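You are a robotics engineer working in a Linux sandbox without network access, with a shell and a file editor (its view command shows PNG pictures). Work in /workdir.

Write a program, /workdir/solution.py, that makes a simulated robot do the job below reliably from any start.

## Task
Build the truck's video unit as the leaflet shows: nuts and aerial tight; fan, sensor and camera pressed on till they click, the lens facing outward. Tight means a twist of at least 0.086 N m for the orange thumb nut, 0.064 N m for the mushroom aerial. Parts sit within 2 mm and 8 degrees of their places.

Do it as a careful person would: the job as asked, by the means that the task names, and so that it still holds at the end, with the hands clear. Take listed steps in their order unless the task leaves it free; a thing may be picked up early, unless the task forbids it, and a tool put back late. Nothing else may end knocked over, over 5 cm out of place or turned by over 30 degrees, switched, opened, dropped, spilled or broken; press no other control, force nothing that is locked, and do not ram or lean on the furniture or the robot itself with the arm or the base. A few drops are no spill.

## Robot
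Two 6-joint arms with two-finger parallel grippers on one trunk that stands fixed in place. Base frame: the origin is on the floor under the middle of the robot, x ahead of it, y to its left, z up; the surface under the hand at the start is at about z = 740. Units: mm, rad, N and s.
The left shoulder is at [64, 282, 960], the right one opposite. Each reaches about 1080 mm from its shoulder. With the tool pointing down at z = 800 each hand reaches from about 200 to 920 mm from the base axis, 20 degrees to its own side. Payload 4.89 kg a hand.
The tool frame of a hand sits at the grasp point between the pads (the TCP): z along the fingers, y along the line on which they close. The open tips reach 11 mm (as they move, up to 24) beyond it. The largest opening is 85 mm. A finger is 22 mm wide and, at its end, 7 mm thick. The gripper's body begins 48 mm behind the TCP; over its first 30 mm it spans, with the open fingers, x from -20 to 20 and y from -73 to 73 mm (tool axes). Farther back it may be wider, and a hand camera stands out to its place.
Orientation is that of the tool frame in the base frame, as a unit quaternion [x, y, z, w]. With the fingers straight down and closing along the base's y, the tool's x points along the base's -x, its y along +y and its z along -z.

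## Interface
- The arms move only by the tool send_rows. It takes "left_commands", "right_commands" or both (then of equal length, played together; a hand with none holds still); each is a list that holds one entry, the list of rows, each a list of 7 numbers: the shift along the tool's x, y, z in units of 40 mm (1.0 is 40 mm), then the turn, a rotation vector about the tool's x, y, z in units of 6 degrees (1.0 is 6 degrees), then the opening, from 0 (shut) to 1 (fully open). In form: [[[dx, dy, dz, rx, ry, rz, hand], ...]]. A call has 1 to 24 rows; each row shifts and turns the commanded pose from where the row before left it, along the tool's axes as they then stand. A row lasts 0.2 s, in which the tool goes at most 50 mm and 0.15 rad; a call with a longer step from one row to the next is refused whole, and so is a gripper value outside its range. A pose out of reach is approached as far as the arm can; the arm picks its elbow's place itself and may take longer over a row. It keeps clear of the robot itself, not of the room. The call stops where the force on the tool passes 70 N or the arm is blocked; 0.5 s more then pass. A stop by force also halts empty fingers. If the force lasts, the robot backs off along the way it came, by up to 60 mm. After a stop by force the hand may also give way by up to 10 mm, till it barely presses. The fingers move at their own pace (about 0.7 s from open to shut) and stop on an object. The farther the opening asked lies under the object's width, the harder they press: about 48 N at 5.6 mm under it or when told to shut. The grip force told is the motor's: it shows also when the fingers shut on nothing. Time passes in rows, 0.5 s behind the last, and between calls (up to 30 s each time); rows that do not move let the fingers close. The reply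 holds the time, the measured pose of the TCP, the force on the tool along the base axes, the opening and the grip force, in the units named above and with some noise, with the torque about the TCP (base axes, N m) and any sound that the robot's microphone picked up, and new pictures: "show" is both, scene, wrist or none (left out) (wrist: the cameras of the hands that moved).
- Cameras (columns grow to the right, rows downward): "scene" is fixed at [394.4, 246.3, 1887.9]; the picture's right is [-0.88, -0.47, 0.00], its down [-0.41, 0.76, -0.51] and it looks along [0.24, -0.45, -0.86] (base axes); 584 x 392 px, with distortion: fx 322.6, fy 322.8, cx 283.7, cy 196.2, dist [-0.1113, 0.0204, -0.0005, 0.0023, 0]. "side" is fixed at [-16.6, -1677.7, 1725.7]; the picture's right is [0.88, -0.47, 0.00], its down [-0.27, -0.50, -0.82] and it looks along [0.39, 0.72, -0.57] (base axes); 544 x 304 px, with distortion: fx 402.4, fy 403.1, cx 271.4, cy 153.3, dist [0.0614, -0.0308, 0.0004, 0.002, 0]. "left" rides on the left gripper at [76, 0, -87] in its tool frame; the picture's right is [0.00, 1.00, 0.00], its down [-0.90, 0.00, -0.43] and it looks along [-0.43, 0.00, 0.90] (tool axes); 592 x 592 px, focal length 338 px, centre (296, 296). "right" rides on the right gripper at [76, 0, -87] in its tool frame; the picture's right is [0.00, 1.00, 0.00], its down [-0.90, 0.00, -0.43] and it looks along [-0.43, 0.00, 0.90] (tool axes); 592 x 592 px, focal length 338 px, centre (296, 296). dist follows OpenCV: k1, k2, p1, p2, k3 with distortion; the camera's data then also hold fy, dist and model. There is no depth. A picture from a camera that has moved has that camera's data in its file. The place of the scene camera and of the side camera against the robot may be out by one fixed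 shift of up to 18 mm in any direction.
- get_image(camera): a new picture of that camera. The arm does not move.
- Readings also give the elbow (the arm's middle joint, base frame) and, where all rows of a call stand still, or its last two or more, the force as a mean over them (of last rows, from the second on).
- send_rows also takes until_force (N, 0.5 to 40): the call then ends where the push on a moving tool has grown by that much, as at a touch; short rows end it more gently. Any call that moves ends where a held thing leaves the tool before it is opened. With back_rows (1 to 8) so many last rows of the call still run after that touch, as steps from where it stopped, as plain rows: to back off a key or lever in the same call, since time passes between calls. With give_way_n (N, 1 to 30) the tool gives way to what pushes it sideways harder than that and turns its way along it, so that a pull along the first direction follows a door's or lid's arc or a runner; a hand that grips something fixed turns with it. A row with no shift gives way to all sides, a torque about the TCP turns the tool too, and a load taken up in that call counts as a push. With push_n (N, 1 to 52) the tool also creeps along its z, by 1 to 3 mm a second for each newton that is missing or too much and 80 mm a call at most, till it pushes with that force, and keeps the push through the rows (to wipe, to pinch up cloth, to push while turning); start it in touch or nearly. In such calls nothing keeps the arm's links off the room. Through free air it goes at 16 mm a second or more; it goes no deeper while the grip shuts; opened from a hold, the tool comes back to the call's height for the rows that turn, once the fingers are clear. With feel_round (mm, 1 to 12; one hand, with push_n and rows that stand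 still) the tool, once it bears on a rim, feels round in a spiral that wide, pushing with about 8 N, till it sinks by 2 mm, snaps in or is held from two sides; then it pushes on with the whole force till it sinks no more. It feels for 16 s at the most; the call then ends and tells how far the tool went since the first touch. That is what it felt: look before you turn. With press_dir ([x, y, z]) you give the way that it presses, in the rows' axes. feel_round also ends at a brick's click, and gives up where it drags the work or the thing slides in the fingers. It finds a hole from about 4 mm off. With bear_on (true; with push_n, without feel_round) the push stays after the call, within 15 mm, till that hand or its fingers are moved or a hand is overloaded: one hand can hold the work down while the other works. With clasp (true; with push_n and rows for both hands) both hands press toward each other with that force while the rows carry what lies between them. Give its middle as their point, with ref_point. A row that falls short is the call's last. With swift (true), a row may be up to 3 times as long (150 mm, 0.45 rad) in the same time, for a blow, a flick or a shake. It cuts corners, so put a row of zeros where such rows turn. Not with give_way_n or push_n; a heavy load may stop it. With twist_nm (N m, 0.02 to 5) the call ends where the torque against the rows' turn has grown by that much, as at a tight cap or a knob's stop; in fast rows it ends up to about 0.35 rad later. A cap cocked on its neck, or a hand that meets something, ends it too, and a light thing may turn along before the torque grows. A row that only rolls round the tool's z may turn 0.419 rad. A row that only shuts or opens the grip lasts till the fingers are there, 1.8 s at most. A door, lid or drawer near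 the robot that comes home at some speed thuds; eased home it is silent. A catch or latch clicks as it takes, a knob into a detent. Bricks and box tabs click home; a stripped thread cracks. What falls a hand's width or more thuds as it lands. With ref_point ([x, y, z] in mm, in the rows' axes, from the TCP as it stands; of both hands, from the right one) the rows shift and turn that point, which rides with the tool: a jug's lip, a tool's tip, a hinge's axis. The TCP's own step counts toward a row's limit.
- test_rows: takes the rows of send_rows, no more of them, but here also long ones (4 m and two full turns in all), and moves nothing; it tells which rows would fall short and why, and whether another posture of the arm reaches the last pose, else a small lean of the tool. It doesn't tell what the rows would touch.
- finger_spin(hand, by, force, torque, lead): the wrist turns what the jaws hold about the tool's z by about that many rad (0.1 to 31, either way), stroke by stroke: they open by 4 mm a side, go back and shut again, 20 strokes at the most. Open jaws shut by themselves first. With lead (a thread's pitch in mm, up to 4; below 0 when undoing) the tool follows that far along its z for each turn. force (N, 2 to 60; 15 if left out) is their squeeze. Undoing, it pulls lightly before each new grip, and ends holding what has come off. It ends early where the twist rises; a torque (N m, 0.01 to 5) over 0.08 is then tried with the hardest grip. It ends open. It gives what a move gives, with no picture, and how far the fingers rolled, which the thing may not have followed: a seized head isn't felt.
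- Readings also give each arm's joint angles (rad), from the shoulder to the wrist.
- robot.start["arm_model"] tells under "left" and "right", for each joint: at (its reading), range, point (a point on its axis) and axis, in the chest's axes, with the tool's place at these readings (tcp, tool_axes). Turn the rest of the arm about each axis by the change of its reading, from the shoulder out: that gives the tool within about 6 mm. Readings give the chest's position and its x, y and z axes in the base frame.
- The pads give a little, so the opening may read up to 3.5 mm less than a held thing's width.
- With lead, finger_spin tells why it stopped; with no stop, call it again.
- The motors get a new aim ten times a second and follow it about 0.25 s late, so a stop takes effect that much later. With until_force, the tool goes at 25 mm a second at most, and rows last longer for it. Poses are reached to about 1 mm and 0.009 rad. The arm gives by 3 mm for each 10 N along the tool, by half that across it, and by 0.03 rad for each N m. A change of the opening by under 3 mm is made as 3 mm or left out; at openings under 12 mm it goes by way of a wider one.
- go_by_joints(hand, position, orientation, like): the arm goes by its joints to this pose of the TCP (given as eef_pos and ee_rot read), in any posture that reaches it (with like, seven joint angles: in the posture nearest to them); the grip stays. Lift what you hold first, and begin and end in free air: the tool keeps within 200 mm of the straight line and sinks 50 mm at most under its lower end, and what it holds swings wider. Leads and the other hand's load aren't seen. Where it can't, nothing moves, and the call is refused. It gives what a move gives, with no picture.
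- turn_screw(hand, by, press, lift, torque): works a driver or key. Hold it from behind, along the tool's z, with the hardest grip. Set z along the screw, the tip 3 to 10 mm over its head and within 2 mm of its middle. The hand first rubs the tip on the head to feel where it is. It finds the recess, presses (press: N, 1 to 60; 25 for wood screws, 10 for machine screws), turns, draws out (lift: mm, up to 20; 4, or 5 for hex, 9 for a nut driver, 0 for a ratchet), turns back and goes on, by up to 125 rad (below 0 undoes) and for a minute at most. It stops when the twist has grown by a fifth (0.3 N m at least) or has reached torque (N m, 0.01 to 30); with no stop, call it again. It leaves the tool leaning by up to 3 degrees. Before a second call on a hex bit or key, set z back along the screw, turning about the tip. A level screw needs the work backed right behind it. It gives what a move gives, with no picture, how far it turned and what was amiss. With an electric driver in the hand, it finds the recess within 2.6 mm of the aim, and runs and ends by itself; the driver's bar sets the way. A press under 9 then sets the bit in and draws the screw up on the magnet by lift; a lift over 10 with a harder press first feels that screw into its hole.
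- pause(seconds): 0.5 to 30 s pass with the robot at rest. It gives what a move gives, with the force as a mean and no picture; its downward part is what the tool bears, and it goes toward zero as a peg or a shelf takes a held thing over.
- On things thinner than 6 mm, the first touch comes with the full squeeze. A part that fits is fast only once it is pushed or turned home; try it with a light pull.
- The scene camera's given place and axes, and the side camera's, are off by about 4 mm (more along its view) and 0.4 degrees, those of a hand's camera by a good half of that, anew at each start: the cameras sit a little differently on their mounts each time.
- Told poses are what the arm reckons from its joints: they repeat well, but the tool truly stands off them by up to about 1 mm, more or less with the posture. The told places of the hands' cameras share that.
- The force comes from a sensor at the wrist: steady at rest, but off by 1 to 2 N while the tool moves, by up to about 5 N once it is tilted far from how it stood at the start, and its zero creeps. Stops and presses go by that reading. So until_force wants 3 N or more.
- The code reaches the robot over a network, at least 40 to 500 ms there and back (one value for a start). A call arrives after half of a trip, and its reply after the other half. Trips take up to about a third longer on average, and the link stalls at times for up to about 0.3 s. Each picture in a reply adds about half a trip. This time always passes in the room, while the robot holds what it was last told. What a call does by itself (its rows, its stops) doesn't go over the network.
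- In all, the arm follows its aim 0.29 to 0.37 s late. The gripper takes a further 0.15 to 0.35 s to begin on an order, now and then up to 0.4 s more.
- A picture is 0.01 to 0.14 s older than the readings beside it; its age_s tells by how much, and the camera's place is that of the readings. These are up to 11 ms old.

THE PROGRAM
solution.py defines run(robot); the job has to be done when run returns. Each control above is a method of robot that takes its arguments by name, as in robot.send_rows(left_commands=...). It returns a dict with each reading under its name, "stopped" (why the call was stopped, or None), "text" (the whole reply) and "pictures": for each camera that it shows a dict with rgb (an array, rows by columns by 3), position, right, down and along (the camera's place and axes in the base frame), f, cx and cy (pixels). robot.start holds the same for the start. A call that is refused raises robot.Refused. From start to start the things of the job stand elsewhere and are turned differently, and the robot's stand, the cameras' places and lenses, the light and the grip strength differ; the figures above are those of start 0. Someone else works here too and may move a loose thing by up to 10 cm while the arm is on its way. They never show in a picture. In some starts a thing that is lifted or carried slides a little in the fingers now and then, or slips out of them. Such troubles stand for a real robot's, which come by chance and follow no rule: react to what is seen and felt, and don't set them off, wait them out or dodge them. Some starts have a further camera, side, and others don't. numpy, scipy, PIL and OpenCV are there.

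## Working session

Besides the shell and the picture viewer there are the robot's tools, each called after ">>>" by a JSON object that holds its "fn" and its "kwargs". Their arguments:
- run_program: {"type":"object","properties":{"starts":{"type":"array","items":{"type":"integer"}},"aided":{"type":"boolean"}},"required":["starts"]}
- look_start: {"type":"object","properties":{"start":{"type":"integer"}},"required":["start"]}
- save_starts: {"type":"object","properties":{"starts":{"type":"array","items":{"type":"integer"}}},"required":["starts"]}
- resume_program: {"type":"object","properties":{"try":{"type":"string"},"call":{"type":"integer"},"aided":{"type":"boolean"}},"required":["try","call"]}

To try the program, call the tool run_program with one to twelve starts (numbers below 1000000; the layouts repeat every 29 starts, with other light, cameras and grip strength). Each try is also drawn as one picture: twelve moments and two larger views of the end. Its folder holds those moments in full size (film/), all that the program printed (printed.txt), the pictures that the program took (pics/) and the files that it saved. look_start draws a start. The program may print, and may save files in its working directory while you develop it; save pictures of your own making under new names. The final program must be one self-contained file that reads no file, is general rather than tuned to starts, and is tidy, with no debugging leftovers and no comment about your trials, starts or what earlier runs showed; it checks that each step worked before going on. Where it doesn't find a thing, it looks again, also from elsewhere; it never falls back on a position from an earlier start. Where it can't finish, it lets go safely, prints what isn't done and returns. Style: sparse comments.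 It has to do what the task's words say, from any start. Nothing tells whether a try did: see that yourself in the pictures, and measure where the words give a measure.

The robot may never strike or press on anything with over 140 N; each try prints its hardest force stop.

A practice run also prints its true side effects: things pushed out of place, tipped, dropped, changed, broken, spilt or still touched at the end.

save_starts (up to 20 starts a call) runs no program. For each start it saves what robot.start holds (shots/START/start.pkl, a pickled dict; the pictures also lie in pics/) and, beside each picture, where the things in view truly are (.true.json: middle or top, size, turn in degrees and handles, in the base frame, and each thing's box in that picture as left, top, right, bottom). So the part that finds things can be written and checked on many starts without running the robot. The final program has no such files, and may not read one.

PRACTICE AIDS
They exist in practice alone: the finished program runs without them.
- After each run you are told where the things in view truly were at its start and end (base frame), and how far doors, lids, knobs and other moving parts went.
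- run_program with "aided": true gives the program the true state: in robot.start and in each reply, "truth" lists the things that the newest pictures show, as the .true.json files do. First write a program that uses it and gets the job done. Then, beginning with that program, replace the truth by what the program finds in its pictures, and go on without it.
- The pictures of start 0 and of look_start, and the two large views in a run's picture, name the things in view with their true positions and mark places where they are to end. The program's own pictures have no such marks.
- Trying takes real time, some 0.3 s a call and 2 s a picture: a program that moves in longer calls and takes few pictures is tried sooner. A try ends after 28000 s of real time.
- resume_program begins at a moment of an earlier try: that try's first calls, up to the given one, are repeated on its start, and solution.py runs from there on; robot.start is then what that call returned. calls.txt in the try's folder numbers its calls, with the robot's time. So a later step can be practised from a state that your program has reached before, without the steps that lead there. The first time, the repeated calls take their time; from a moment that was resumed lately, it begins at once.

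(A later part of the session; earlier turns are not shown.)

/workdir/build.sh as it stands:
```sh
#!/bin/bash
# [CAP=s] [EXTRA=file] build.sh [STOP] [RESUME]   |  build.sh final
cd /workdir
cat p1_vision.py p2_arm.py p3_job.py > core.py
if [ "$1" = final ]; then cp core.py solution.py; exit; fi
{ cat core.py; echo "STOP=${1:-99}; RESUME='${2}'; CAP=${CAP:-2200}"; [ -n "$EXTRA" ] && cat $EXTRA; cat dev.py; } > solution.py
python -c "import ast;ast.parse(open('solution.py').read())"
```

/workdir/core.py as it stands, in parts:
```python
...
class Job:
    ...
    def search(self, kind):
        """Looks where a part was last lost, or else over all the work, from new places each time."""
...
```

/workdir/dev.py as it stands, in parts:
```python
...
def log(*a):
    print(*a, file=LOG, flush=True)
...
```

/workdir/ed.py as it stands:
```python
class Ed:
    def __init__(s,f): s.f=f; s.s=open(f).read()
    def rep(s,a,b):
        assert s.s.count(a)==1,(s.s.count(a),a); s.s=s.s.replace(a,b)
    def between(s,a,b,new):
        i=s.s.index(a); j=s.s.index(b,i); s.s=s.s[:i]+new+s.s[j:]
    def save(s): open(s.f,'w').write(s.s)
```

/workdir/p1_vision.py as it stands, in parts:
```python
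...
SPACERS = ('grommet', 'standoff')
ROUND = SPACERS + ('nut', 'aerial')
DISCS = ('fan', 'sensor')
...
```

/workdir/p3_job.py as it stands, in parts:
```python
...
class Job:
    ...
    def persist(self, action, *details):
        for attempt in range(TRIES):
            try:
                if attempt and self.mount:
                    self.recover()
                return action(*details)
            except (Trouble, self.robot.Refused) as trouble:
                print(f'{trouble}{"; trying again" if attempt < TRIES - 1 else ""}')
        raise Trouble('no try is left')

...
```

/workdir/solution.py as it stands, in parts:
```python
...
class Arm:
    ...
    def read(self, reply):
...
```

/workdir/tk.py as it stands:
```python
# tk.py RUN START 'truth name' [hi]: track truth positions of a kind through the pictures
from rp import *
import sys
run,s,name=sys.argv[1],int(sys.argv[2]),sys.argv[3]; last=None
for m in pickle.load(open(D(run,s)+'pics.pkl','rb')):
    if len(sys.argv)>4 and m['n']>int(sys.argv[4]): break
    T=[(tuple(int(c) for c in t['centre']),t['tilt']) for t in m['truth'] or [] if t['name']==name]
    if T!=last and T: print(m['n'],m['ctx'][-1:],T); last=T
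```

>>> {"fn": "run_program", "kwargs": {"starts": [117,119,120,122,123,125,128,130,131,132,136,140], "aided": true}}

```text
start 117: the program ran to its end; ended at 1373 s after 707 calls; force stops 0; side effects: none; picture: runs/021_start117/film.png
truly, at the start (base frame, mm): red grommet middle [541.0, 207.0, 745.0], turned -96.0 degrees; brass standoff middle [537.0, -189.0, 747.0], turned 73.0 degrees; red grommet middle [586.0, 214.0, 751.0], turned -109.0 degrees; brass standoff middle [618.0, 181.0, 753.0], turned 5.0 degrees; red grommet middle [693.0, 256.0, 751.0], turned -127.0 degrees; brass standoff middle [622.0, -106.0, 753.0], turned -112.0 degrees; red grommet middle [739.0, 111.0, 751.0], turned 56.0 degrees; brass standoff middle [604.0, 112.0, 753.0], turned -168.0 degrees; green power board middle [534.0, 112.0, 750.0], turned -52.0 degrees; purple transmitter board middle [765.0, -116.0, 756.0], turned -131.0 degrees; orange thumb nut middle [616.0, -48.0, 754.0], turned -167.0 degrees; orange thumb nut middle [584.0, 3.0, 754.0], turned -49.0 degrees; round fan middle [770.0, 290.0, 751.0], turned -33.0 degrees; white camera middle [757.0, 223.0, 760.0], turned 178.0 degrees; yellow position sensor middle [531.0, -54.0, 747.0], turned -44.0 degrees; mushroom aerial middle [723.0, -34.0, 756.0], turned 101.0 degrees
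truly, at the end (base frame, mm): brass standoff middle [646.0, 34.0, 770.0], turned -51.0 degrees; red grommet middle [646.0, 33.0, 756.0], turned -152.0 degrees; green power board middle [666.0, 53.0, 767.0], turned -90.0 degrees; purple transmitter board middle [666.0, 54.0, 787.0], turned -91.0 degrees; orange thumb nut middle [686.0, 33.0, 789.0], turned -134.0 degrees; orange thumb nut middle [647.0, 74.0, 789.0], turned 127.0 degrees; round fan middle [666.0, 54.0, 795.0], turned -50.0 degrees; white camera middle [667.0, 117.0, 765.0], turned -90.0 degrees; yellow position sensor middle [649.0, -4.0, 758.0], turned 173.0 degrees; mushroom aerial middle [683.0, -9.0, 789.0], turned 106.0 degrees; caddy middle [582.0, 417.0, 757.0], turned -90.0 degrees; folded club t-shirt middle [601.0, -328.0, 771.0], turned -89.0 degrees; folded club t-shirt middle [599.0, -336.0, 750.0], turned -91.0 degrees; stopwatch middle [721.0, 437.0, 748.0], turned -82.0 degrees; transponder middle [715.0, 360.0, 748.0], turned -102.0 degrees
a grommet no longer shows on its stud; trying again
the grommet does not sit on its pin; trying again
the part slipped out of the fingers; trying again
placed 16 t 1373 cpu 52

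start 119: the program ran to its end; ended at 1373 s after 700 calls; force stops 0; side effects: none; picture: runs/021_start119/film.png
truly, at the start (base frame, mm): red grommet middle [822.0, 227.0, 751.0], turned -128.0 degrees; brass standoff middle [786.0, 10.0, 753.0], turned -12.0 degrees; red grommet middle [625.0, 317.0, 745.0], turned -169.0 degrees; brass standoff middle [842.0, -112.0, 747.0], turned -169.0 degrees; red grommet middle [584.0, 228.0, 745.0], turned -130.0 degrees; brass standoff middle [766.0, 57.0, 753.0], turned -102.0 degrees; green power board middle [691.0, 290.0, 752.0], turned -2.0 degrees; purple transmitter board middle [606.0, 61.0, 756.0], turned 176.0 degrees; orange thumb nut middle [850.0, 188.0, 748.0], turned -84.0 degrees; orange thumb nut middle [611.0, -76.0, 754.0], turned -50.0 degrees; round fan middle [721.0, 213.0, 751.0], turned -142.0 degrees; white camera middle [595.0, 170.0, 758.0], turned -62.0 degrees; yellow position sensor middle [818.0, -50.0, 753.0], turned 159.0 degrees; mushroom aerial middle [675.0, -60.0, 755.0], turned 127.0 degrees; caddy middle [632.0, 417.0, 757.0], turned -90.0 degrees; transponder middle [765.0, 360.0, 748.0], turned -102.0 degrees
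truly, at the end (base frame, mm): green power board middle [713.0, 53.0, 767.0], turned -90.0 degrees; purple transmitter board middle [712.0, 53.0, 787.0], turned -90.0 degrees; orange thumb nut middle [693.0, 73.0, 789.0], turned 45.0 degrees; orange thumb nut middle [733.0, 33.0, 789.0], turned -138.0 degrees; round fan middle [712.0, 53.0, 795.0], turned -163.0 degrees; white camera middle [712.0, 116.0, 765.0], turned -90.0 degrees; yellow position sensor middle [696.0, -5.0, 758.0], turned -155.0 degrees; mushroom aerial middle [730.0, -9.0, 789.0], turned 179.0 degrees; caddy middle [632.0, 417.0, 757.0], turned -90.0 degrees; folded club t-shirt middle [651.0, -328.0, 771.0], turned -89.0 degrees; folded club t-shirt middle [649.0, -336.0, 750.0], turned -91.0 degrees
a standoff no longer shows on its stud; trying again
the standoff does not sit on its pin; trying again
placed 16 t 1373 cpu 68

start 120: the program ran to its end; ended at 1455 s after 720 calls; force stops 0; side effects: none; picture: runs/021_start120/film.png
truly, at the start (base frame, mm): red grommet middle [766.0, 288.0, 751.0], turned 167.0 degrees; brass standoff middle [799.0, -198.0, 747.0], turned -93.0 degrees; red grommet middle [613.0, -1.0, 751.0], turned 71.0 degrees; brass standoff middle [636.0, 170.0, 753.0], turned -142.0 degrees; red grommet middle [595.0, 101.0, 751.0], turned -38.0 degrees; red grommet middle [556.0, 70.0, 751.0], turned 134.0 degrees; brass standoff middle [746.0, -185.0, 753.0], turned 159.0 degrees; green power board middle [696.0, 198.0, 752.0], turned 29.0 degrees; purple transmitter board middle [531.0, -77.0, 754.0], turned -57.0 degrees; orange thumb nut middle [687.0, -185.0, 754.0], turned 109.0 degrees; orange thumb nut middle [558.0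, 190.0, 754.0], turned -1.0 degrees; round fan middle [721.0, 279.0, 751.0], turned 119.0 degrees; white camera middle [557.0, 111.0, 760.0], turned -64.0 degrees; yellow position sensor middle [715.0, -76.0, 753.0], turned -90.0 degrees; mushroom aerial middle [785.0, -1.0, 753.0], turned 14.0 degrees; caddy middle [582.0, 417.0, 757.0], turned -90.0 degrees
truly, at the end (base frame, mm): brass standoff middle [685.0, 73.0, 770.0], turned -105.0 degrees; brass standoff middle [645.0, 72.0, 770.0], turned -152.0 degrees; red grommet middle [645.0, 72.0, 756.0], turned -17.0 degrees; red grommet middle [685.0, 73.0, 756.0], turned 120.0 degrees; green power board middle [664.0, 53.0, 767.0], turned -90.0 degrees; purple transmitter board middle [665.0, 52.0, 787.0], turned -90.0 degrees; orange thumb nut middle [645.0, 72.0, 789.0], turned 131.0 degrees; orange thumb nut middle [685.0, 33.0, 789.0], turned -138.0 degrees; round fan middle [665.0, 52.0, 795.0], turned 98.0 degrees; white camera middle [665.0, 115.0, 765.0], turned -90.0 degrees; yellow position sensor middle [648.0, -6.0, 758.0], turned -49.0 degrees; mushroom aerial middle [682.0, -9.0, 789.0], turned -71.0 degrees; caddy middle [582.0, 417.0, 757.0], turned -90.0 degrees; folded club t-shirt middle [601.0, -328.0, 771.0], turned -89.0 degrees; folded club t-shirt middle [599.0, -336.0, 750.0], turned -91.0 degrees; stopwatch middle [721.0, 437.0, 748.0], turned -82.0 degrees
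a grommet no longer shows on its stud; trying again
the grommet does not sit on its pin; trying again
placed 16 t 1455 cpu 79

start 122: the program ran to its end; ended at 1493 s after 773 calls; force stops 0; side effects: none; picture: runs/021_start122/film.png
truly, at the start (base frame, mm): red grommet middle [681.0, 315.0, 746.0], turned 178.0 degrees; brass standoff middle [652.0, -169.0, 753.0], turned 59.0 degrees; red grommet middle [734.0, 227.0, 746.0], turned -90.0 degrees; brass standoff middle [482.0, -78.0, 747.0], turned -114.0 degrees; red grommet middle [555.0, -129.0, 751.0], turned 70.0 degrees; brass standoff middle [691.0, -62.0, 753.0], turned 107.0 degrees; red grommet middle [680.0, -17.0, 751.0], turned -178.0 degrees; brass standoff middle [652.0, -78.0, 753.0], turned 146.0 degrees; green power board middle [616.0, 272.0, 752.0], turned -154.0 degrees; purple transmitter board middle [529.0, 51.0, 756.0], turned -40.0 degrees; orange thumb nut middle [737.0, 293.0, 750.0], turned -31.0 degrees; orange thumb nut middle [748.0, 35.0, 748.0], turned -27.0 degrees; round fan middle [737.0, 175.0, 749.0], turned -156.0 degrees; white camera middle [494.0, 195.0, 758.0], turned 169.0 degrees; yellow position sensor middle [499.0, -174.0, 752.0], turned 109.0 degrees; mushroom aerial middle [691.0, 114.0, 756.0], turned -24.0 degrees
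truly, at the end (base frame, mm): red grommet middle [597.0, 34.0, 756.0], turned 72.0 degrees; brass standoff middle [597.0, 34.0, 770.0], turned 162.0 degrees; green power board middle [618.0, 54.0, 767.0], turned -90.0 degrees; purple transmitter board middle [617.0, 54.0, 787.0], turned -89.0 degrees; orange thumb nut middle [638.0, 34.0, 789.0], turned 103.0 degrees; orange thumb nut middle [597.0, 74.0, 789.0], turned 167.0 degrees; round fan middle [617.0, 54.0, 795.0], turned -164.0 degrees; white camera middle [617.0, 117.0, 765.0], turned -89.0 degrees; yellow position sensor middle [601.0, -4.0, 758.0], turned 138.0 degrees; mushroom aerial middle [635.0, -8.0, 789.0], turned 79.0 degrees; caddy middle [532.0, 417.0, 757.0], turned -90.0 degrees; folded club t-shirt middle [551.0, -328.0, 771.0], turned -89.0 degrees; folded club t-shirt middle [549.0, -336.0, 750.0], turned -91.0 degrees; stopwatch middle [671.0, 437.0, 748.0], turned -82.0 degrees; transponder middle [665.0, 360.0, 748.0], turned -102.0 degrees; thermometer middle [749.0, 360.0, 749.0], turned -84.0 degrees
the fingers did not get the grommet; trying again
a standoff no longer shows on its stud; trying again
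the standoff does not sit on its pin; trying again
placed 16 t 1493 cpu 69

start 123: the program ran to its end; ended at 1388 s after 691 calls; force stops 0; side effects: none; picture: runs/021_start123/film.png
truly, at the start (base frame, mm): red grommet middle [514.0, 105.0, 751.0], turned -177.0 degrees; brass standoff middle [500.0, -189.0, 753.0], turned -47.0 degrees; red grommet middle [632.0, 251.0, 751.0], turned 10.0 degrees; brass standoff middle [481.0, -122.0, 753.0], turned 82.0 degrees; red grommet middle [637.0, -32.0, 751.0], turned -171.0 degrees; brass standoff middle [468.0, -150.0, 753.0], turned 94.0 degrees; red grommet middle [513.0, 13.0, 751.0], turned -7.0 degrees; green power board middle [541.0, 216.0, 752.0], turned 148.0 degrees; purple transmitter board middle [654.0, 145.0, 756.0], turned 81.0 degrees; orange thumb nut middle [674.0, -211.0, 748.0], turned -99.0 degrees; orange thumb nut middle [645.0, -105.0, 754.0], turned 165.0 degrees; round fan middle [458.0, -34.0, 751.0], turned 9.0 degrees; white camera middle [460.0, 154.0, 760.0], turned 97.0 degrees; yellow position sensor middle [454.0, 52.0, 753.0], turned -55.0 degrees; mushroom aerial middle [409.0, -106.0, 749.0], turned 10.0 degrees; thermometer middle [699.0, 360.0, 749.0], turned -84.0 degrees
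truly, at the end (base frame, mm): red grommet middle [584.0, 73.0, 756.0], turned -170.0 degrees; brass standoff middle [584.0, 73.0, 770.0], turned 25.0 degrees; red grommet middle [544.0, 73.0, 756.0], turned -22.0 degrees; brass standoff middle [544.0, 72.0, 770.0], turned 0.0 degrees; green power board middle [564.0, 53.0, 767.0], turned -89.0 degrees; purple transmitter board middle [564.0, 53.0, 787.0], turned -90.0 degrees; orange thumb nut middle [585.0, 33.0, 789.0], turned 66.0 degrees; orange thumb nut middle [544.0, 73.0, 789.0], turned 137.0 degrees; round fan middle [564.0, 53.0, 795.0], turned -60.0 degrees; white camera middle [564.0, 116.0, 765.0], turned -90.0 degrees; yellow position sensor middle [548.0, -5.0, 758.0], turned -11.0 degrees; mushroom aerial middle [582.0, -9.0, 789.0], turned 69.0 degrees; caddy middle [482.0, 417.0, 757.0], turned -90.0 degrees; folded club t-shirt middle [501.0, -328.0, 771.0], turned -89.0 degrees; folded club t-shirt middle [499.0, -336.0, 750.0], turned -91.0 degrees; stopwatch middle [621.0, 437.0, 748.0], turned -82.0 degrees
the part slipped out of the fingers; trying again
a grommet no longer shows on its stud; trying again
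the grommet does not sit on its pin; trying again
placed 16 t 1388 cpu 66

start 125: the program ran to its end; ended at 1503 s after 721 calls; force stops 0; side effects: none; picture: runs/021_start125/film.png
truly, at the start (base frame, mm): red grommet middle [587.0, 174.0, 745.0], turned -98.0 degrees; brass standoff middle [809.0, 127.0, 753.0], turned -14.0 degrees; red grommet middle [717.0, 154.0, 751.0], turned -40.0 degrees; brass standoff middle [764.0, -191.0, 753.0], turned 135.0 degrees; red grommet middle [752.0, 182.0, 751.0], turned 144.0 degrees; brass standoff middle [611.0, -18.0, 753.0], turned -24.0 degrees; red grommet middle [844.0, 108.0, 745.0], turned 169.0 degrees; brass standoff middle [581.0, -163.0, 747.0], turned -62.0 degrees; green power board middle [599.0, 65.0, 752.0], turned 20.0 degrees; purple transmitter board middle [695.0, -136.0, 756.0], turned -23.0 degrees; orange thumb nut middle [676.0, 171.0, 754.0], turned 136.0 degrees; orange thumb nut middle [689.0, 224.0, 754.0], turned 83.0 degrees; round fan middle [582.0, 239.0, 745.0], turned 162.0 degrees; white camera middle [758.0, 282.0, 760.0], turned 6.0 degrees; yellow position sensor middle [581.0, -109.0, 747.0], turned 29.0 degrees; mushroom aerial middle [811.0, -12.0, 753.0], turned -1.0 degrees
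truly, at the end (base frame, mm): red grommet middle [705.0, 33.0, 756.0], turned -110.0 degrees; brass standoff middle [705.0, 33.0, 770.0], turned -5.0 degrees; green power board middle [726.0, 50.0, 767.0], turned -95.0 degrees; purple transmitter board middle [726.0, 51.0, 787.0], turned -96.0 degrees; orange thumb nut middle [709.0, 73.0, 789.0], turned 40.0 degrees; orange thumb nut middle [745.0, 29.0, 789.0], turned 67.0 degrees; round fan middle [726.0, 51.0, 795.0], turned -97.0 degrees; white camera middle [732.0, 114.0, 765.0], turned -95.0 degrees; yellow position sensor middle [704.0, -5.0, 758.0], turned -112.0 degrees; mushroom aerial middle [738.0, -12.0, 789.0], turned 75.0 degrees; caddy middle [632.0, 417.0, 757.0], turned -90.0 degrees; folded club t-shirt middle [651.0, -328.0, 771.0], turned -89.0 degrees; folded club t-shirt middle [649.0, -336.0, 750.0], turned -91.0 degrees
the fingers did not get the grommet; trying again
a standoff no longer shows on its stud; trying again
the standoff does not sit on its pin; trying again
placed 16 t 1503 cpu 69

start 128: the program ran to its end; ended at 1769 s after 751 calls; force stops 0; side effects: none; picture: runs/021_start128/film.png
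truly, at the start (base frame, mm): red grommet middle [712.0, 107.0, 751.0], turned 25.0 degrees; brass standoff middle [890.0, 26.0, 745.0], turned 93.0 degrees; red grommet middle [640.0, -26.0, 746.0], turned -85.0 degrees; brass standoff middle [865.0, -4.0, 753.0], turned 113.0 degrees; red grommet middle [705.0, -29.0, 751.0], turned -94.0 degrees; brass standoff middle [633.0, -112.0, 747.0], turned -134.0 degrees; red grommet middle [670.0, 185.0, 751.0], turned 93.0 degrees; brass standoff middle [723.0, -190.0, 753.0], turned -178.0 degrees; green power board middle [728.0, 202.0, 752.0], turned -27.0 degrees; purple transmitter board middle [638.0, 49.0, 754.0], turned 49.0 degrees; orange thumb nut middle [866.0, 323.0, 748.0], turned -168.0 degrees; orange thumb nut middle [868.0, 240.0, 754.0], turned 77.0 degrees; round fan middle [840.0, 180.0, 751.0], turned -90.0 degrees; white camera middle [635.0, 176.0, 754.0], turned 105.0 degrees; yellow position sensor middle [868.0, -163.0, 753.0], turned -161.0 degrees; mushroom aerial middle [846.0, -48.0, 756.0], turned 145.0 degrees
truly, at the end (base frame, mm): red grommet middle [785.0, 36.0, 756.0], turned 91.0 degrees; green power board middle [765.0, 56.0, 767.0], turned -90.0 degrees; purple transmitter board middle [765.0, 56.0, 787.0], turned -89.0 degrees; orange thumb nut middle [745.0, 76.0, 789.0], turned 162.0 degrees; orange thumb nut middle [786.0, 36.0, 789.0], turned 42.0 degrees; round fan middle [765.0, 56.0, 795.0], turned -139.0 degrees; white camera middle [765.0, 119.0, 765.0], turned -90.0 degrees; yellow position sensor middle [749.0, -2.0, 758.0], turned -74.0 degrees; mushroom aerial middle [783.0, -6.0, 789.0], turned -102.0 degrees; caddy middle [682.0, 417.0, 757.0], turned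 -90.0 degrees; folded club t-shirt middle [701.0, -328.0, 771.0], turned -89.0 degrees; folded club t-shirt middle [699.0, -336.0, 750.0], turned -91.0 degrees
a grommet no longer shows on its stud; trying again
the grommet does not sit on its pin; trying again
placed 16 t 1768 cpu 68

start 130: the program ran to its end; ended at 1648 s after 720 calls; force stops 0; side effects: none; picture: runs/021_start130/film.png
truly, at the start (base frame, mm): red grommet middle [818.0, 229.0, 751.0], turned -176.0 degrees; brass standoff middle [638.0, -4.0, 747.0], turned -109.0 degrees; red grommet middle [701.0, -9.0, 751.0], turned -132.0 degrees; brass standoff middle [643.0, -92.0, 747.0], turned 169.0 degrees; red grommet middle [660.0, 134.0, 751.0], turned -123.0 degrees; brass standoff middle [811.0, -171.0, 753.0], turned 4.0 degrees; red grommet middle [854.0, -27.0, 751.0], turned -171.0 degrees; green power board middle [753.0, 285.0, 752.0], turned -178.0 degrees; purple transmitter board middle [879.0, -99.0, 756.0], turned 0.0 degrees; orange thumb nut middle [889.0, -187.0, 748.0], turned -14.0 degrees; orange thumb nut middle [655.0, 65.0, 754.0], turned 9.0 degrees; round fan middle [841.0, 58.0, 751.0], turned 110.0 degrees; white camera middle [702.0, 104.0, 760.0], turned 119.0 degrees; yellow position sensor middle [786.0, -102.0, 753.0], turned 30.0 degrees; mushroom aerial middle [893.0, 36.0, 753.0], turned 70.0 degrees; folded club t-shirt middle [701.0, -328.0, 771.0], turned -89.0 degrees
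truly, at the end (base frame, mm): red grommet middle [745.0, 34.0, 756.0], turned 140.0 degrees; red grommet middle [784.0, 33.0, 756.0], turned -138.0 degrees; brass standoff middle [744.0, 34.0, 770.0], turned -42.0 degrees; green power board middle [764.0, 53.0, 767.0], turned -90.0 degrees; purple transmitter board middle [764.0, 54.0, 787.0], turned -90.0 degrees; orange thumb nut middle [744.0, 74.0, 789.0], turned 139.0 degrees; orange thumb nut middle [784.0, 34.0, 789.0], turned 92.0 degrees; round fan middle [764.0, 54.0, 795.0], turned 87.0 degrees; white camera middle [764.0, 117.0, 765.0], turned -90.0 degrees; yellow position sensor middle [747.0, -4.0, 758.0], turned 64.0 degrees; mushroom aerial middle [781.0, -8.0, 789.0], turned 79.0 degrees; caddy middle [682.0, 417.0, 757.0], turned -90.0 degrees; folded club t-shirt middle [701.0, -328.0, 771.0], turned -89.0 degrees; folded club t-shirt middle [699.0, -336.0, 750.0], turned -91.0 degrees
a grommet no longer shows on its stud; trying again
the grommet does not sit on its pin; trying again
placed 16 t 1648 cpu 77

start 131: the program ran to its end; ended at 1520 s after 760 calls; force stops 0; side effects: none; picture: runs/021_start131/film.png
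truly, at the start (base frame, mm): red grommet middle [770.0, 288.0, 751.0], turned 117.0 degrees; brass standoff middle [598.0, 156.0, 753.0], turned -16.0 degrees; red grommet middle [773.0, 121.0, 751.0], turned 71.0 degrees; brass standoff middle [583.0, 114.0, 753.0], turned 38.0 degrees; red grommet middle [620.0, -107.0, 751.0], turned 68.0 degrees; brass standoff middle [597.0, 48.0, 753.0], turned 114.0 degrees; red grommet middle [728.0, -75.0, 751.0], turned -8.0 degrees; brass standoff middle [604.0, -10.0, 753.0], turned -41.0 degrees; green power board middle [656.0, 245.0, 752.0], turned 171.0 degrees; purple transmitter board middle [531.0, -31.0, 753.0], turned 172.0 degrees; orange thumb nut middle [562.0, 48.0, 754.0], turned 165.0 degrees; orange thumb nut middle [734.0, 284.0, 754.0], turned -41.0 degrees; round fan middle [543.0, 178.0, 749.0], turned 121.0 degrees; white camera middle [787.0, 249.0, 758.0], turned -57.0 degrees; yellow position sensor middle [788.0, -112.0, 750.0], turned 176.0 degrees; mushroom aerial middle [749.0, 5.0, 755.0], turned -91.0 degrees
truly, at the end (base frame, mm): red grommet middle [651.0, 45.0, 756.0], turned -10.0 degrees; brass standoff middle [651.0, 45.0, 770.0], turned -30.0 degrees; green power board middle [673.0, 64.0, 767.0], turned -94.0 degrees; purple transmitter board middle [673.0, 64.0, 787.0], turned -94.0 degrees; orange thumb nut middle [691.0, 42.0, 789.0], turned 103.0 degrees; orange thumb nut middle [655.0, 85.0, 789.0], turned 45.0 degrees; round fan middle [673.0, 64.0, 795.0], turned 71.0 degrees; white camera middle [678.0, 126.0, 765.0], turned -94.0 degrees; yellow position sensor middle [652.0, 7.0, 758.0], turned -152.0 degrees; mushroom aerial middle [685.0, 0.0, 789.0], turned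 105.0 degrees; caddy middle [582.0, 417.0, 757.0], turned -90.0 degrees; folded club t-shirt middle [601.0, -328.0, 771.0], turned -89.0 degrees; folded club t-shirt middle [599.0, -336.0, 750.0], turned -91.0 degrees; stopwatch middle [721.0, 437.0, 748.0], turned -82.0 degrees; transponder middle [715.0, 360.0, 748.0], turned -102.0 degrees
a grommet no longer shows on its stud; trying again
the grommet does not sit on its pin; trying again
the hand met something near the camera; trying again
placed 16 t 1520 cpu 60

start 132: the program ran to its end; ended at 1684 s after 824 calls; force stops 0; side effects: none; picture: runs/021_start132/film.png
truly, at the start (base frame, mm): red grommet middle [816.0, 240.0, 751.0], turned 164.0 degrees; brass standoff middle [706.0, -81.0, 753.0], turned -147.0 degrees; red grommet middle [638.0, 306.0, 745.0], turned 45.0 degrees; brass standoff middle [635.0, 239.0, 747.0], turned -46.0 degrees; red grommet middle [822.0, -103.0, 751.0], turned 73.0 degrees; brass standoff middle [859.0, -172.0, 753.0], turned -96.0 degrees; red grommet middle [631.0, -132.0, 745.0], turned 92.0 degrees; brass standoff middle [642.0, 28.0, 745.0], turned -89.0 degrees; green power board middle [876.0, 171.0, 752.0], turned 71.0 degrees; purple transmitter board middle [718.0, -143.0, 756.0], turned -76.0 degrees; orange thumb nut middle [660.0, 125.0, 754.0], turned -26.0 degrees; orange thumb nut middle [855.0, 251.0, 754.0], turned 42.0 degrees; round fan middle [880.0, -36.0, 751.0], turned 44.0 degrees; white camera middle [749.0, 316.0, 761.0], turned 90.0 degrees; yellow position sensor middle [805.0, -168.0, 753.0], turned -144.0 degrees; mushroom aerial middle [695.0, 20.0, 755.0], turned 68.0 degrees
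truly, at the end (base frame, mm): red grommet middle [786.0, 35.0, 756.0], turned -55.0 degrees; green power board middle [765.0, 55.0, 767.0], turned -89.0 degrees; purple transmitter board middle [765.0, 55.0, 787.0], turned -90.0 degrees; orange thumb nut middle [745.0, 75.0, 789.0], turned 50.0 degrees; orange thumb nut middle [785.0, 35.0, 789.0], turned 94.0 degrees; round fan middle [765.0, 55.0, 795.0], turned 16.0 degrees; white camera middle [765.0, 118.0, 765.0], turned -90.0 degrees; yellow position sensor middle [748.0, -3.0, 758.0], turned -91.0 degrees; mushroom aerial middle [782.0, -7.0, 789.0], turned -151.0 degrees; caddy middle [682.0, 418.0, 757.0], turned -89.0 degrees; folded club t-shirt middle [701.0, -328.0, 771.0], turned -89.0 degrees; folded club t-shirt middle [699.0, -336.0, 750.0], turned -91.0 degrees
a grommet no longer shows on its stud; trying again
the grommet does not sit on its pin; trying again
the sensor does not reach its place as it is held; trying again
placed 16 t 1684 cpu 70

start 136: the program ran to its end; ended at 1530 s after 747 calls; force stops 0; side effects: none; picture: runs/021_start136/film.png
truly, at the start (base frame, mm): red grommet middle [793.0, 69.0, 751.0], turned 132.0 degrees; brass standoff middle [747.0, 190.0, 753.0], turned -119.0 degrees; red grommet middle [760.0, 158.0, 751.0], turned -80.0 degrees; brass standoff middle [639.0, 175.0, 753.0], turned -122.0 degrees; red grommet middle [713.0, -86.0, 751.0], turned -32.0 degrees; brass standoff middle [786.0, -191.0, 753.0], turned -116.0 degrees; red grommet middle [776.0, -72.0, 751.0], turned -16.0 degrees; brass standoff middle [835.0, -176.0, 745.0], turned 95.0 degrees; green power board middle [811.0, 271.0, 752.0], turned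 -168.0 degrees; purple transmitter board middle [618.0, -139.0, 756.0], turned 146.0 degrees; orange thumb nut middle [697.0, 164.0, 754.0], turned -151.0 degrees; orange thumb nut middle [591.0, 201.0, 748.0], turned -163.0 degrees; round fan middle [830.0, -70.0, 751.0], turned 75.0 degrees; white camera middle [675.0, 312.0, 758.0], turned -148.0 degrees; yellow position sensor middle [753.0, -150.0, 753.0], turned 57.0 degrees; mushroom aerial middle [648.0, 75.0, 755.0], turned -172.0 degrees
truly, at the end (base frame, mm): brass standoff middle [697.0, 34.0, 770.0], turned -139.0 degrees; green power board middle [718.0, 55.0, 767.0], turned -90.0 degrees; purple transmitter board middle [718.0, 55.0, 787.0], turned -90.0 degrees; orange thumb nut middle [697.0, 75.0, 789.0], turned 41.0 degrees; orange thumb nut middle [737.0, 35.0, 789.0], turned 16.0 degrees; round fan middle [718.0, 55.0, 795.0], turned 59.0 degrees; white camera middle [717.0, 118.0, 765.0], turned -90.0 degrees; yellow position sensor middle [700.0, -3.0, 758.0], turned 90.0 degrees; mushroom aerial middle [734.0, -7.0, 789.0], turned -161.0 degrees; caddy middle [632.0, 417.0, 757.0], turned -90.0 degrees; folded club t-shirt middle [651.0, -328.0, 771.0], turned -89.0 degrees; folded club t-shirt middle [649.0, -336.0, 750.0], turned -91.0 degrees
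the fingers did not get the grommet; trying again
a standoff no longer shows on its stud; trying again
the standoff does not sit on its pin; trying again
placed 16 t 1530 cpu 75

start 140: the program ran to its end; ended at 1367 s after 709 calls; force stops 0; side effects: none; picture: runs/021_start140/film.png
truly, at the start (base frame, mm): red grommet middle [699.0, 106.0, 751.0], turned -128.0 degrees; brass standoff middle [823.0, -7.0, 753.0], turned 13.0 degrees; red grommet middle [893.0, 195.0, 745.0], turned 158.0 degrees; brass standoff middle [847.0, -144.0, 753.0], turned -127.0 degrees; red grommet middle [696.0, 158.0, 751.0], turned -169.0 degrees; brass standoff middle [633.0, -71.0, 747.0], turned -168.0 degrees; red grommet middle [740.0, 258.0, 751.0], turned -171.0 degrees; green power board middle [748.0, 195.0, 752.0], turned 116.0 degrees; purple transmitter board middle [661.0, 20.0, 756.0], turned 44.0 degrees; orange thumb nut middle [657.0, 221.0, 754.0], turned 161.0 degrees; orange thumb nut middle [846.0, 137.0, 754.0], turned -92.0 degrees; round fan middle [849.0, 256.0, 751.0], turned 125.0 degrees; white camera middle [668.0, 289.0, 760.0], turned 179.0 degrees; yellow position sensor middle [876.0, 45.0, 753.0], turned -59.0 degrees; mushroom aerial middle [810.0, 190.0, 756.0], turned -88.0 degrees; caddy middle [682.0, 417.0, 757.0], turned -90.0 degrees
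truly, at the end (base frame, mm): red grommet middle [786.0, 33.0, 756.0], turned -111.0 degrees; brass standoff middle [746.0, 34.0, 770.0], turned -142.0 degrees; red grommet middle [746.0, 33.0, 756.0], turned -113.0 degrees; green power board middle [766.0, 53.0, 767.0], turned -90.0 degrees; purple transmitter board middle [766.0, 53.0, 787.0], turned -89.0 degrees; orange thumb nut middle [746.0, 73.0, 789.0], turned 137.0 degrees; orange thumb nut middle [786.0, 33.0, 789.0], turned -148.0 degrees; round fan middle [766.0, 53.0, 795.0], turned 101.0 degrees; white camera middle [766.0, 116.0, 765.0], turned -89.0 degrees; yellow position sensor middle [749.0, -5.0, 758.0], turned -14.0 degrees; mushroom aerial middle [783.0, -9.0, 789.0], turned 78.0 degrees; caddy middle [682.0, 417.0, 757.0], turned -90.0 degrees; folded club t-shirt middle [701.0, -328.0, 771.0], turned -89.0 degrees; folded club t-shirt middle [699.0, -336.0, 750.0], turned -91.0 degrees
a grommet no longer shows on its stud; trying again
the grommet does not sit on its pin; trying again
placed 16 t 1367 cpu 50
```

```bash
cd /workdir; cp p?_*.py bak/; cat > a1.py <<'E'
import re,sys,glob,numpy as np
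for run in sys.argv[1:]:
  for d in sorted(glob.glob(f'runs/{run}_start*')):
    last=None; step=0
    for i,l in enumerate(open(d+'/log.txt')):
        if l.startswith('CHECKPOINT'): step=int(l.split()[4])
        g=re.search(r'< check_mount P\(([-\d.]+) ([-\d.]+).*yaw ([-\d.]+) True',l)
        if g:
            p=np.array(g.groups(),float)
            if last is not None and (np.hypot(*(p-last[0])[:2])>3.5 or abs(p[2]-last[0][2])>1.8): print(d[5:],'step',step,'lines',last[1],i,(p-last[0]).round(1))
            last=p,i
E
python a1.py 019 020 021
```

```text
019_start87 step 15 lines 1164 1188 [-0.5  3.9 -0.1]
```

```bash
cd /workdir; cat > a1.py <<'E'
import re,sys,glob,numpy as np
for d in sys.argv[1:]:
    step=0; out=[]
    for i,l in enumerate(open('runs/'+d+'/log.txt')):
        if l.startswith('CHECKPOINT'): step=int(l.split()[4])
        g=re.search(r'< check_mount P\(([-\d.]+) ([-\d.]+).*yaw ([-\d.]+) True',l)
        if g: out.append('%d:%.0f,%.0f,%.1f'%(step,*map(float,g.groups())))
    print(d,' '.join(out))
E
python a1.py 021_start125 021_start131 020_start97; python tk.py 021 125 'roof mount' | head -30
```

```text
021_start125 0:716,53,-89.8 0:716,53,-89.8 1:716,53,-89.8 1:715,53,-89.8 2:716,53,-89.8 2:715,53,-89.8 3:715,53,-89.7 3:715,54,-89.7 4:715,53,-90.0 4:714,53,-89.9 5:715,53,-89.8 5:715,53,-89.8 7:715,55,-90.0 7:715,55,-90.1 8:715,55,-90.0 8:715,55,-90.0 9:714,55,-90.2 8:715,54,-90.2 8:715,55,-90.0 8:715,55,-90.1 8:714,55,-90.1 8:715,55,-90.0 9:716,55,-90.2 9:715,55,-90.2 10:716,52,-89.9 10:716,53,-89.8 11:718,51,-89.5 11:718,51,-90.0 12:718,49,-89.6 12:719,49,-89.9 13:719,49,-90.0 13:719,49,-90.2 14:719,49,-90.0 14:719,49,-90.0 15:720,48,-90.0 15:720,49,-90.1
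021_start131 0:666,56,-90.2 0:665,56,-90.2 2:665,56,-90.1 2:664,57,-90.2 3:663,56,-89.8 3:663,56,-90.0 4:664,57,-89.9 3:664,58,-90.0 3:664,57,-90.1 3:664,57,-90.2 3:664,57,-90.1 3:664,57,-90.1 4:664,57,-90.1 4:664,57,-90.1 5:664,57,-90.1 5:664,57,-90.1 6:664,58,-90.0 6:664,58,-89.9 7:664,57,-89.9 7:665,57,-90.0 8:665,57,-90.1 8:665,58,-90.2 9:664,57,-90.2 9:665,57,-90.2 10:664,58,-90.1 10:665,58,-90.2 11:666,60,-89.8 11:666,60,-90.2 12:667,62,-89.9 12:668,62,-90.2 13:668,62,-90.2 13:668,62,-90.3 14:668,61,-90.0 14:668,61,-89.8 15:668,62,-90.2 15:668,62,-90.5
020_start97 0:614,54,-89.8 0:614,53,-89.4 1:614,53,-89.6 1:614,53,-89.7 2:614,53,-89.8 2:614,53,-89.7 3:614,53,-89.6 3:614,53,-89.5 4:614,53,-89.8 4:614,53,-89.7 5:615,55,-89.8 5:615,55,-89.9 6:615,55,-89.9 6:615,55,-90.0 7:615,55,-90.1 7:615,55,-90.2 8:615,54,-90.2 8:615,55,-90.0 9:615,55,-90.1 9:615,55,-90.0 10:614,53,-89.8 10:614,53,-89.7 11:614,51,-89.4 11:614,51,-89.8 12:613,50,-89.5 12:613,49,-89.6 13:613,49,-89.9 13:611,49,-89.7 14:611,49,-89.7 14:611,49,-89.2 15:612,48,-89.5 15:611,49,-89.5
9 ['get_bearings'] [((715, 55, 768), 0)]
156 ['confirm'] [((714, 55, 768), 0)]
269 ['confirm'] [((715, 55, 768), 0)]
457 ['confirm'] [((715, 54, 768), 0)]
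490 ['inspect'] [((717, 53, 768), 0)]
574 ['inspect'] [((718, 51, 768), 0)]
593 ['confirm'] [((719, 51, 768), 0)]
706 ['confirm'] [((720, 50, 768), 0)]
```

```bash
cd /workdir; for s in 125 131 140; do echo == $s; grep -n "finger_spin\|twist_nm" runs/021_start$s/log.txt | tail -7 | cut -c1-420; done; cat x_torque.py
```

```text
== 125
1068:      #556 t1061.8 finger_spin hand=left by=18 force=30 torque=0.1505 lead=0.5 -> [737.7, 29.9, 817.4] F[-0.3, -0.5, 1.1] w24.8 T[0.08, -0.03, 0.0] fingers rolled: 16.755 | strokes: 6
1075:      #563 t1134.0 finger_spin hand=left by=18 force=30 torque=0.1505 lead=0.5 -> [736.8, 30.0, 820.3] F[-0.2, -0.5, 1.1] w24.5 T[0.09, -0.01, 0.0] fingers rolled: 15.708 | strokes: 6
1077:      #565 t1160.6 finger_spin hand=left by=18 force=30 torque=0.1505 lead=0.5 -> [737.5, 31.1, 818.0] F[-1.0, -0.1, 1.1] w24.5 T[0.02, -0.12, 0.0] fingers rolled: 1.798 | strokes: 3 | stopped: the twist at the wrist rose to the torque asked for
1079:      #567 t1175.0 finger_spin hand=left by=3 force=30 torque=0.1505 lead=0.5 -> [737.8, 31.1, 819.3] F[-0.7, 0.2, 1.2] w24.5 T[0.0, -0.08, -0.01] fingers rolled: 0.017 | strokes: 2 | stopped: the twist at the wrist rose to the torque asked for
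1364:      #712 t1406.3  left=12 push_n=5 twist_nm=0.064 -> [737.1, -12.3, 833.5] F[0.1, 1.7, 4.1] w21.3 T[0.04, -0.12, 0.03] 
1369:      #717 t1484.3 finger_spin hand=left by=18 force=30 torque=0.096 lead=0.5 -> [736.5, -12.2, 832.8] F[-1.0, -0.2, 1.5] w32.5 T[0.05, -0.11, 0.0] fingers rolled: 14.87 | strokes: 7 | stopped: the twist at the wrist rose to the torque asked for
1371:      #719 t1498.1 finger_spin hand=left by=3 force=30 torque=0.096 lead=0.5 -> [737.7, -13.1, 832.7] F[-1.4, -0.1, 1.8] w32.5 T[0.04, -0.17, -0.02] fingers rolled: 0.0 | strokes: 2 | stopped: the twist at the wrist rose to the torque asked for
== 131
1020:      #508 t943.9 finger_spin hand=left by=18 force=30 torque=0.1505 lead=0.5 -> [686.3, 40.3, 817.7] F[-0.1, 0.4, 0.0] w24.8 T[-0.06, 0.0, -0.02] fingers rolled: 16.755 | strokes: 6
1022:      #510 t1006.6 finger_spin hand=left by=18 force=30 torque=0.1505 lead=0.5 -> [685.8, 40.0, 817.4] F[-0.2, 0.3, 0.0] w24.4 T[-0.07, -0.03, -0.01] fingers rolled: 15.708 | strokes: 6
1024:      #512 t1031.9 finger_spin hand=left by=18 force=30 torque=0.1505 lead=0.5 -> [686.2, 40.7, 818.4] F[-0.3, 0.4, 0.4] w24.4 T[-0.08, -0.03, 0.0] fingers rolled: 1.868 | strokes: 3 | stopped: the twist at the wrist rose to the torque asked for
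1026:      #514 t1046.0 finger_spin hand=left by=3 force=30 torque=0.1505 lead=0.5 -> [686.5, 39.8, 818.6] F[-0.2, 0.3, 0.0] w24.4 T[-0.01, -0.02, -0.02] fingers rolled: 0.017 | strokes: 2 | stopped: the twist at the wrist rose to the torque asked for
1447:      #748 t1422.2  left=12 push_n=5 twist_nm=0.064 -> [684.7, -1.4, 832.0] F[-4.7, -2.7, 5.4] w21.2 T[-0.03, 0.01, 0.01] 
1455:      #756 t1501.7 finger_spin hand=left by=18 force=30 torque=0.096 lead=0.5 -> [682.7, 0.2, 832.6] F[-0.8, 0.3, -0.3] w32.0 T[-0.01, -0.08, -0.02] fingers rolled: 14.94 | strokes: 7 | stopped: the twist at the wrist rose to the torque asked for
1457:      #758 t1515.2 finger_spin hand=left by=3 force=30 torque=0.096 lead=0.5 -> [684.6, 0.1, 832.7] F[-1.0, 0.5, -0.2] w32.0 T[-0.09, -0.14, -0.01] fingers rolled: 0.017 | strokes: 2 | stopped: the twist at the wrist rose to the torque asked for
== 140
1019:      #507 t912.8 finger_spin hand=left by=18 force=30 torque=0.1505 lead=0.5 -> [785.2, 34.9, 818.1] F[-0.1, -0.3, 0.6] w25.0 T[0.07, -0.02, -0.01] fingers rolled: 16.581 | strokes: 6
1026:      #514 t982.8 finger_spin hand=left by=18 force=30 torque=0.1505 lead=0.5 -> [784.0, 35.9, 819.1] F[-0.6, -0.1, 0.8] w24.6 T[0.02, -0.07, -0.01] fingers rolled: 15.708 | strokes: 6
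1031:      #519 t1011.6 finger_spin hand=left by=18 force=30 torque=0.1505 lead=0.5 -> [785.6, 34.1, 818.4] F[0.1, -0.4, 0.7] w24.6 T[0.06, 0.02, 0.0] fingers rolled: 2.217 | strokes: 3 | stopped: the twist at the wrist rose to the torque asked for
1033:      #521 t1025.3 finger_spin hand=left by=3 force=30 torque=0.1505 lead=0.5 -> [786.1, 33.8, 818.7] F[0.2, -0.4, 0.7] w24.6 T[0.06, 0.02, -0.03] fingers rolled: 0.017 | strokes: 2 | stopped: the twist at the wrist rose to the torque asked for
1363:      #696 t1267.4  left=12 push_n=5 twist_nm=0.064 -> [783.6, -8.2, 831.8] F[0.8, 1.0, 6.3] w21.1 T[0.18, 0.1, 0.02] 
1368:      #701 t1344.3 finger_spin hand=left by=18 force=30 torque=0.096 lead=0.5 -> [783.1, -8.4, 831.8] F[0.3, -0.6, 0.4] w32.4 T[0.11, 0.03, -0.01] fingers rolled: 14.957 | strokes: 7 | stopped: the twist at the wrist rose to the torque asked for
1374:      #707 t1362.1 finger_spin hand=left by=3 force=30 torque=0.096 lead=0.5 -> [783.1, -8.7, 832.9] F[0.3, -0.7, 0.3] w32.4 T[0.11, 0.03, 0.01] fingers rolled: 0.017 | strokes: 2 | stopped: the twist at the wrist rose to the torque asked for
_tighten=Job.tighten
def tighten_test(job,step):
    _tighten(job,step)
    if step is STEPS[10]: return
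    arm=job.arm
    def look():
        arm.look()
        return [(t['centre'],t['yaw']) for t in job.robot.truth if step.kind in t['name'] and np.linalg.norm((t['centre']-arm.pose.t)[:2])<8]
    log('TQ before',step.kind,look())
    for k in (1.5,1.9,2.4):
        r=arm.twirl(1,k*TIGHT[step.kind])
        log('TQ',step.kind,k,[l[:30] for l in r['text'].split('\n') if l.startswith(('fingers','stopped','heard'))],look())
Job.tighten=tighten_test
```

```bash
cd /workdir; cat > e1.py <<'E'
from ed import Ed
e=Ed('p3_job.py')
e.rep("""            except (Trouble, self.robot.Refused) as trouble:
""","""            except (Trouble, self.robot.Refused, ValueError, cv2.error) as trouble:  # the last two: a picture that can't be used
""")
e.save()
e=Ed('p1_vision.py')
e.rep("""ROUND = SPACERS""","""ROUND = SPACERS""")
e.save()
E
python e1.py; ./build.sh final; cat > a1.py <<'E'
import ast,collections,re
src=open('solution.py').read(); t=ast.parse(src)
words=collections.Counter(re.findall(r'[A-Za-z_]\w*',src))
names=set()
for n in ast.walk(t):
    if isinstance(n,(ast.FunctionDef,ast.ClassDef)): names.add(n.name)
    if isinstance(n,ast.Name) and isinstance(n.ctx,ast.Store): names.add(n.id)
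    if isinstance(n,ast.Attribute) and isinstance(n.ctx,ast.Store): names.add(n.attr)
print('once only:',[n for n in names if words[n]<2])
for f in ast.walk(t):
    if isinstance(f,ast.FunctionDef):
        loads={n.id for n in ast.walk(f) if isinstance(n,ast.Name) and isinstance(n.ctx,ast.Load)}
        st={n.id for n in ast.walk(f) if isinstance(n,ast.Name) and isinstance(n.ctx,ast.Store)}|{a.arg for a in f.args.args}
        if st-loads-{'_','self'}: print(f.name,'unused',st-loads-{'_','self'})
print(len(src.splitlines()),'lines; longest',max(map(len,src.splitlines())))
E
python a1.py; grep -n "#" solution.py | grep -v "# -----" | cut -c1-170; grep -n "open(\|pickle\|truth\|print(" solution.py
```

```text
once only: ['__mul__', '__call__', 'run']
1649 lines; longest 153
195:GLARE = 240  # brass that mirrors a lamp is at least this bright, whatever its hue
372:                weight *= rate[:, 2] > -.1  # where its side shows, the edge is double
404:# the colour that gives a part away, and that patch's least and greatest area (mm2)
589:                spots -= EZ * BOARD[2] * ((view.pose.t - spots[0]) @ outward > 0)  # a side that shows is wood too
776:            self.aim = self.pose.shifted(-EZ * .46 * np.clip(self.force[2], 0, force))  # the aim stays where the arm's give left it
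883:# width between the pads, the closing axes, the points that the pads should cover, how low on the part the tips may go
884:# (None for a grip that only serves to move the part), and how unwelcome the grip is
888:SPARE = 7  # how much wider than a part the jaws open
889:OVER_CLUTTER = 90  # from how high the hand comes in along its fingers where unknown things stand near
955:        cost += 6 * (R[:, 0] @ part.pose.R[:, 1] > .7)  # the wrist would be at its stop over the mount
959:        cost += .5 * max(askew - 55, 0) + 20 * (askew > 100 and R[:, 2] @ part.pose.R[:, 0] < -.1)  # not lens down
999:# where a part goes on the mount, and the heights of its underside: when home, when it first bears, surely on its pins, and on top of them
1009:TRIES = 9  # for each step
1010:SLANT = 40  # the hand's lean when it takes a lying part that is to be stood up
1011:SLANT_TIP = {'grommet': -1, 'standoff': 0, 'nut': 8, 'aerial': 51}  # where along that part the finger tips go
1012:SPIN_TIP = {'nut': 43, 'aerial': 58}  # the finger tips' height over the plate when they turn a part
1024:    # ---- moving about
1073:    # ---- what is known of the place
1121:    # ---- looking
1270:    # ---- taking and setting down
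1302:        # the pads square up a part that they meet crosswise
1431:    # ---- fitting
1496:            if early > 1.2:  # it hangs lower in the fingers than was thought: shift it along the line of sight
1620:            except (Trouble, self.robot.Refused, ValueError, cv2.error) as trouble:  # the last two: a picture that can't be used
1621:                print(f'{trouble}{"; trying again" if attempt < TRIES - 1 else ""}')
1645:        print('Not done:', ', '.join(step.kind for step in job.steps[job.done:]))
1649:        print('The hands are not clear.')
```

```bash
cd /workdir; cp p?_*.py bak/; cp solution.py bak/solution_v1.py; md5sum solution.py
```

```text
c2306dd61d85c35cc5052ae03b813d4f  solution.py
```

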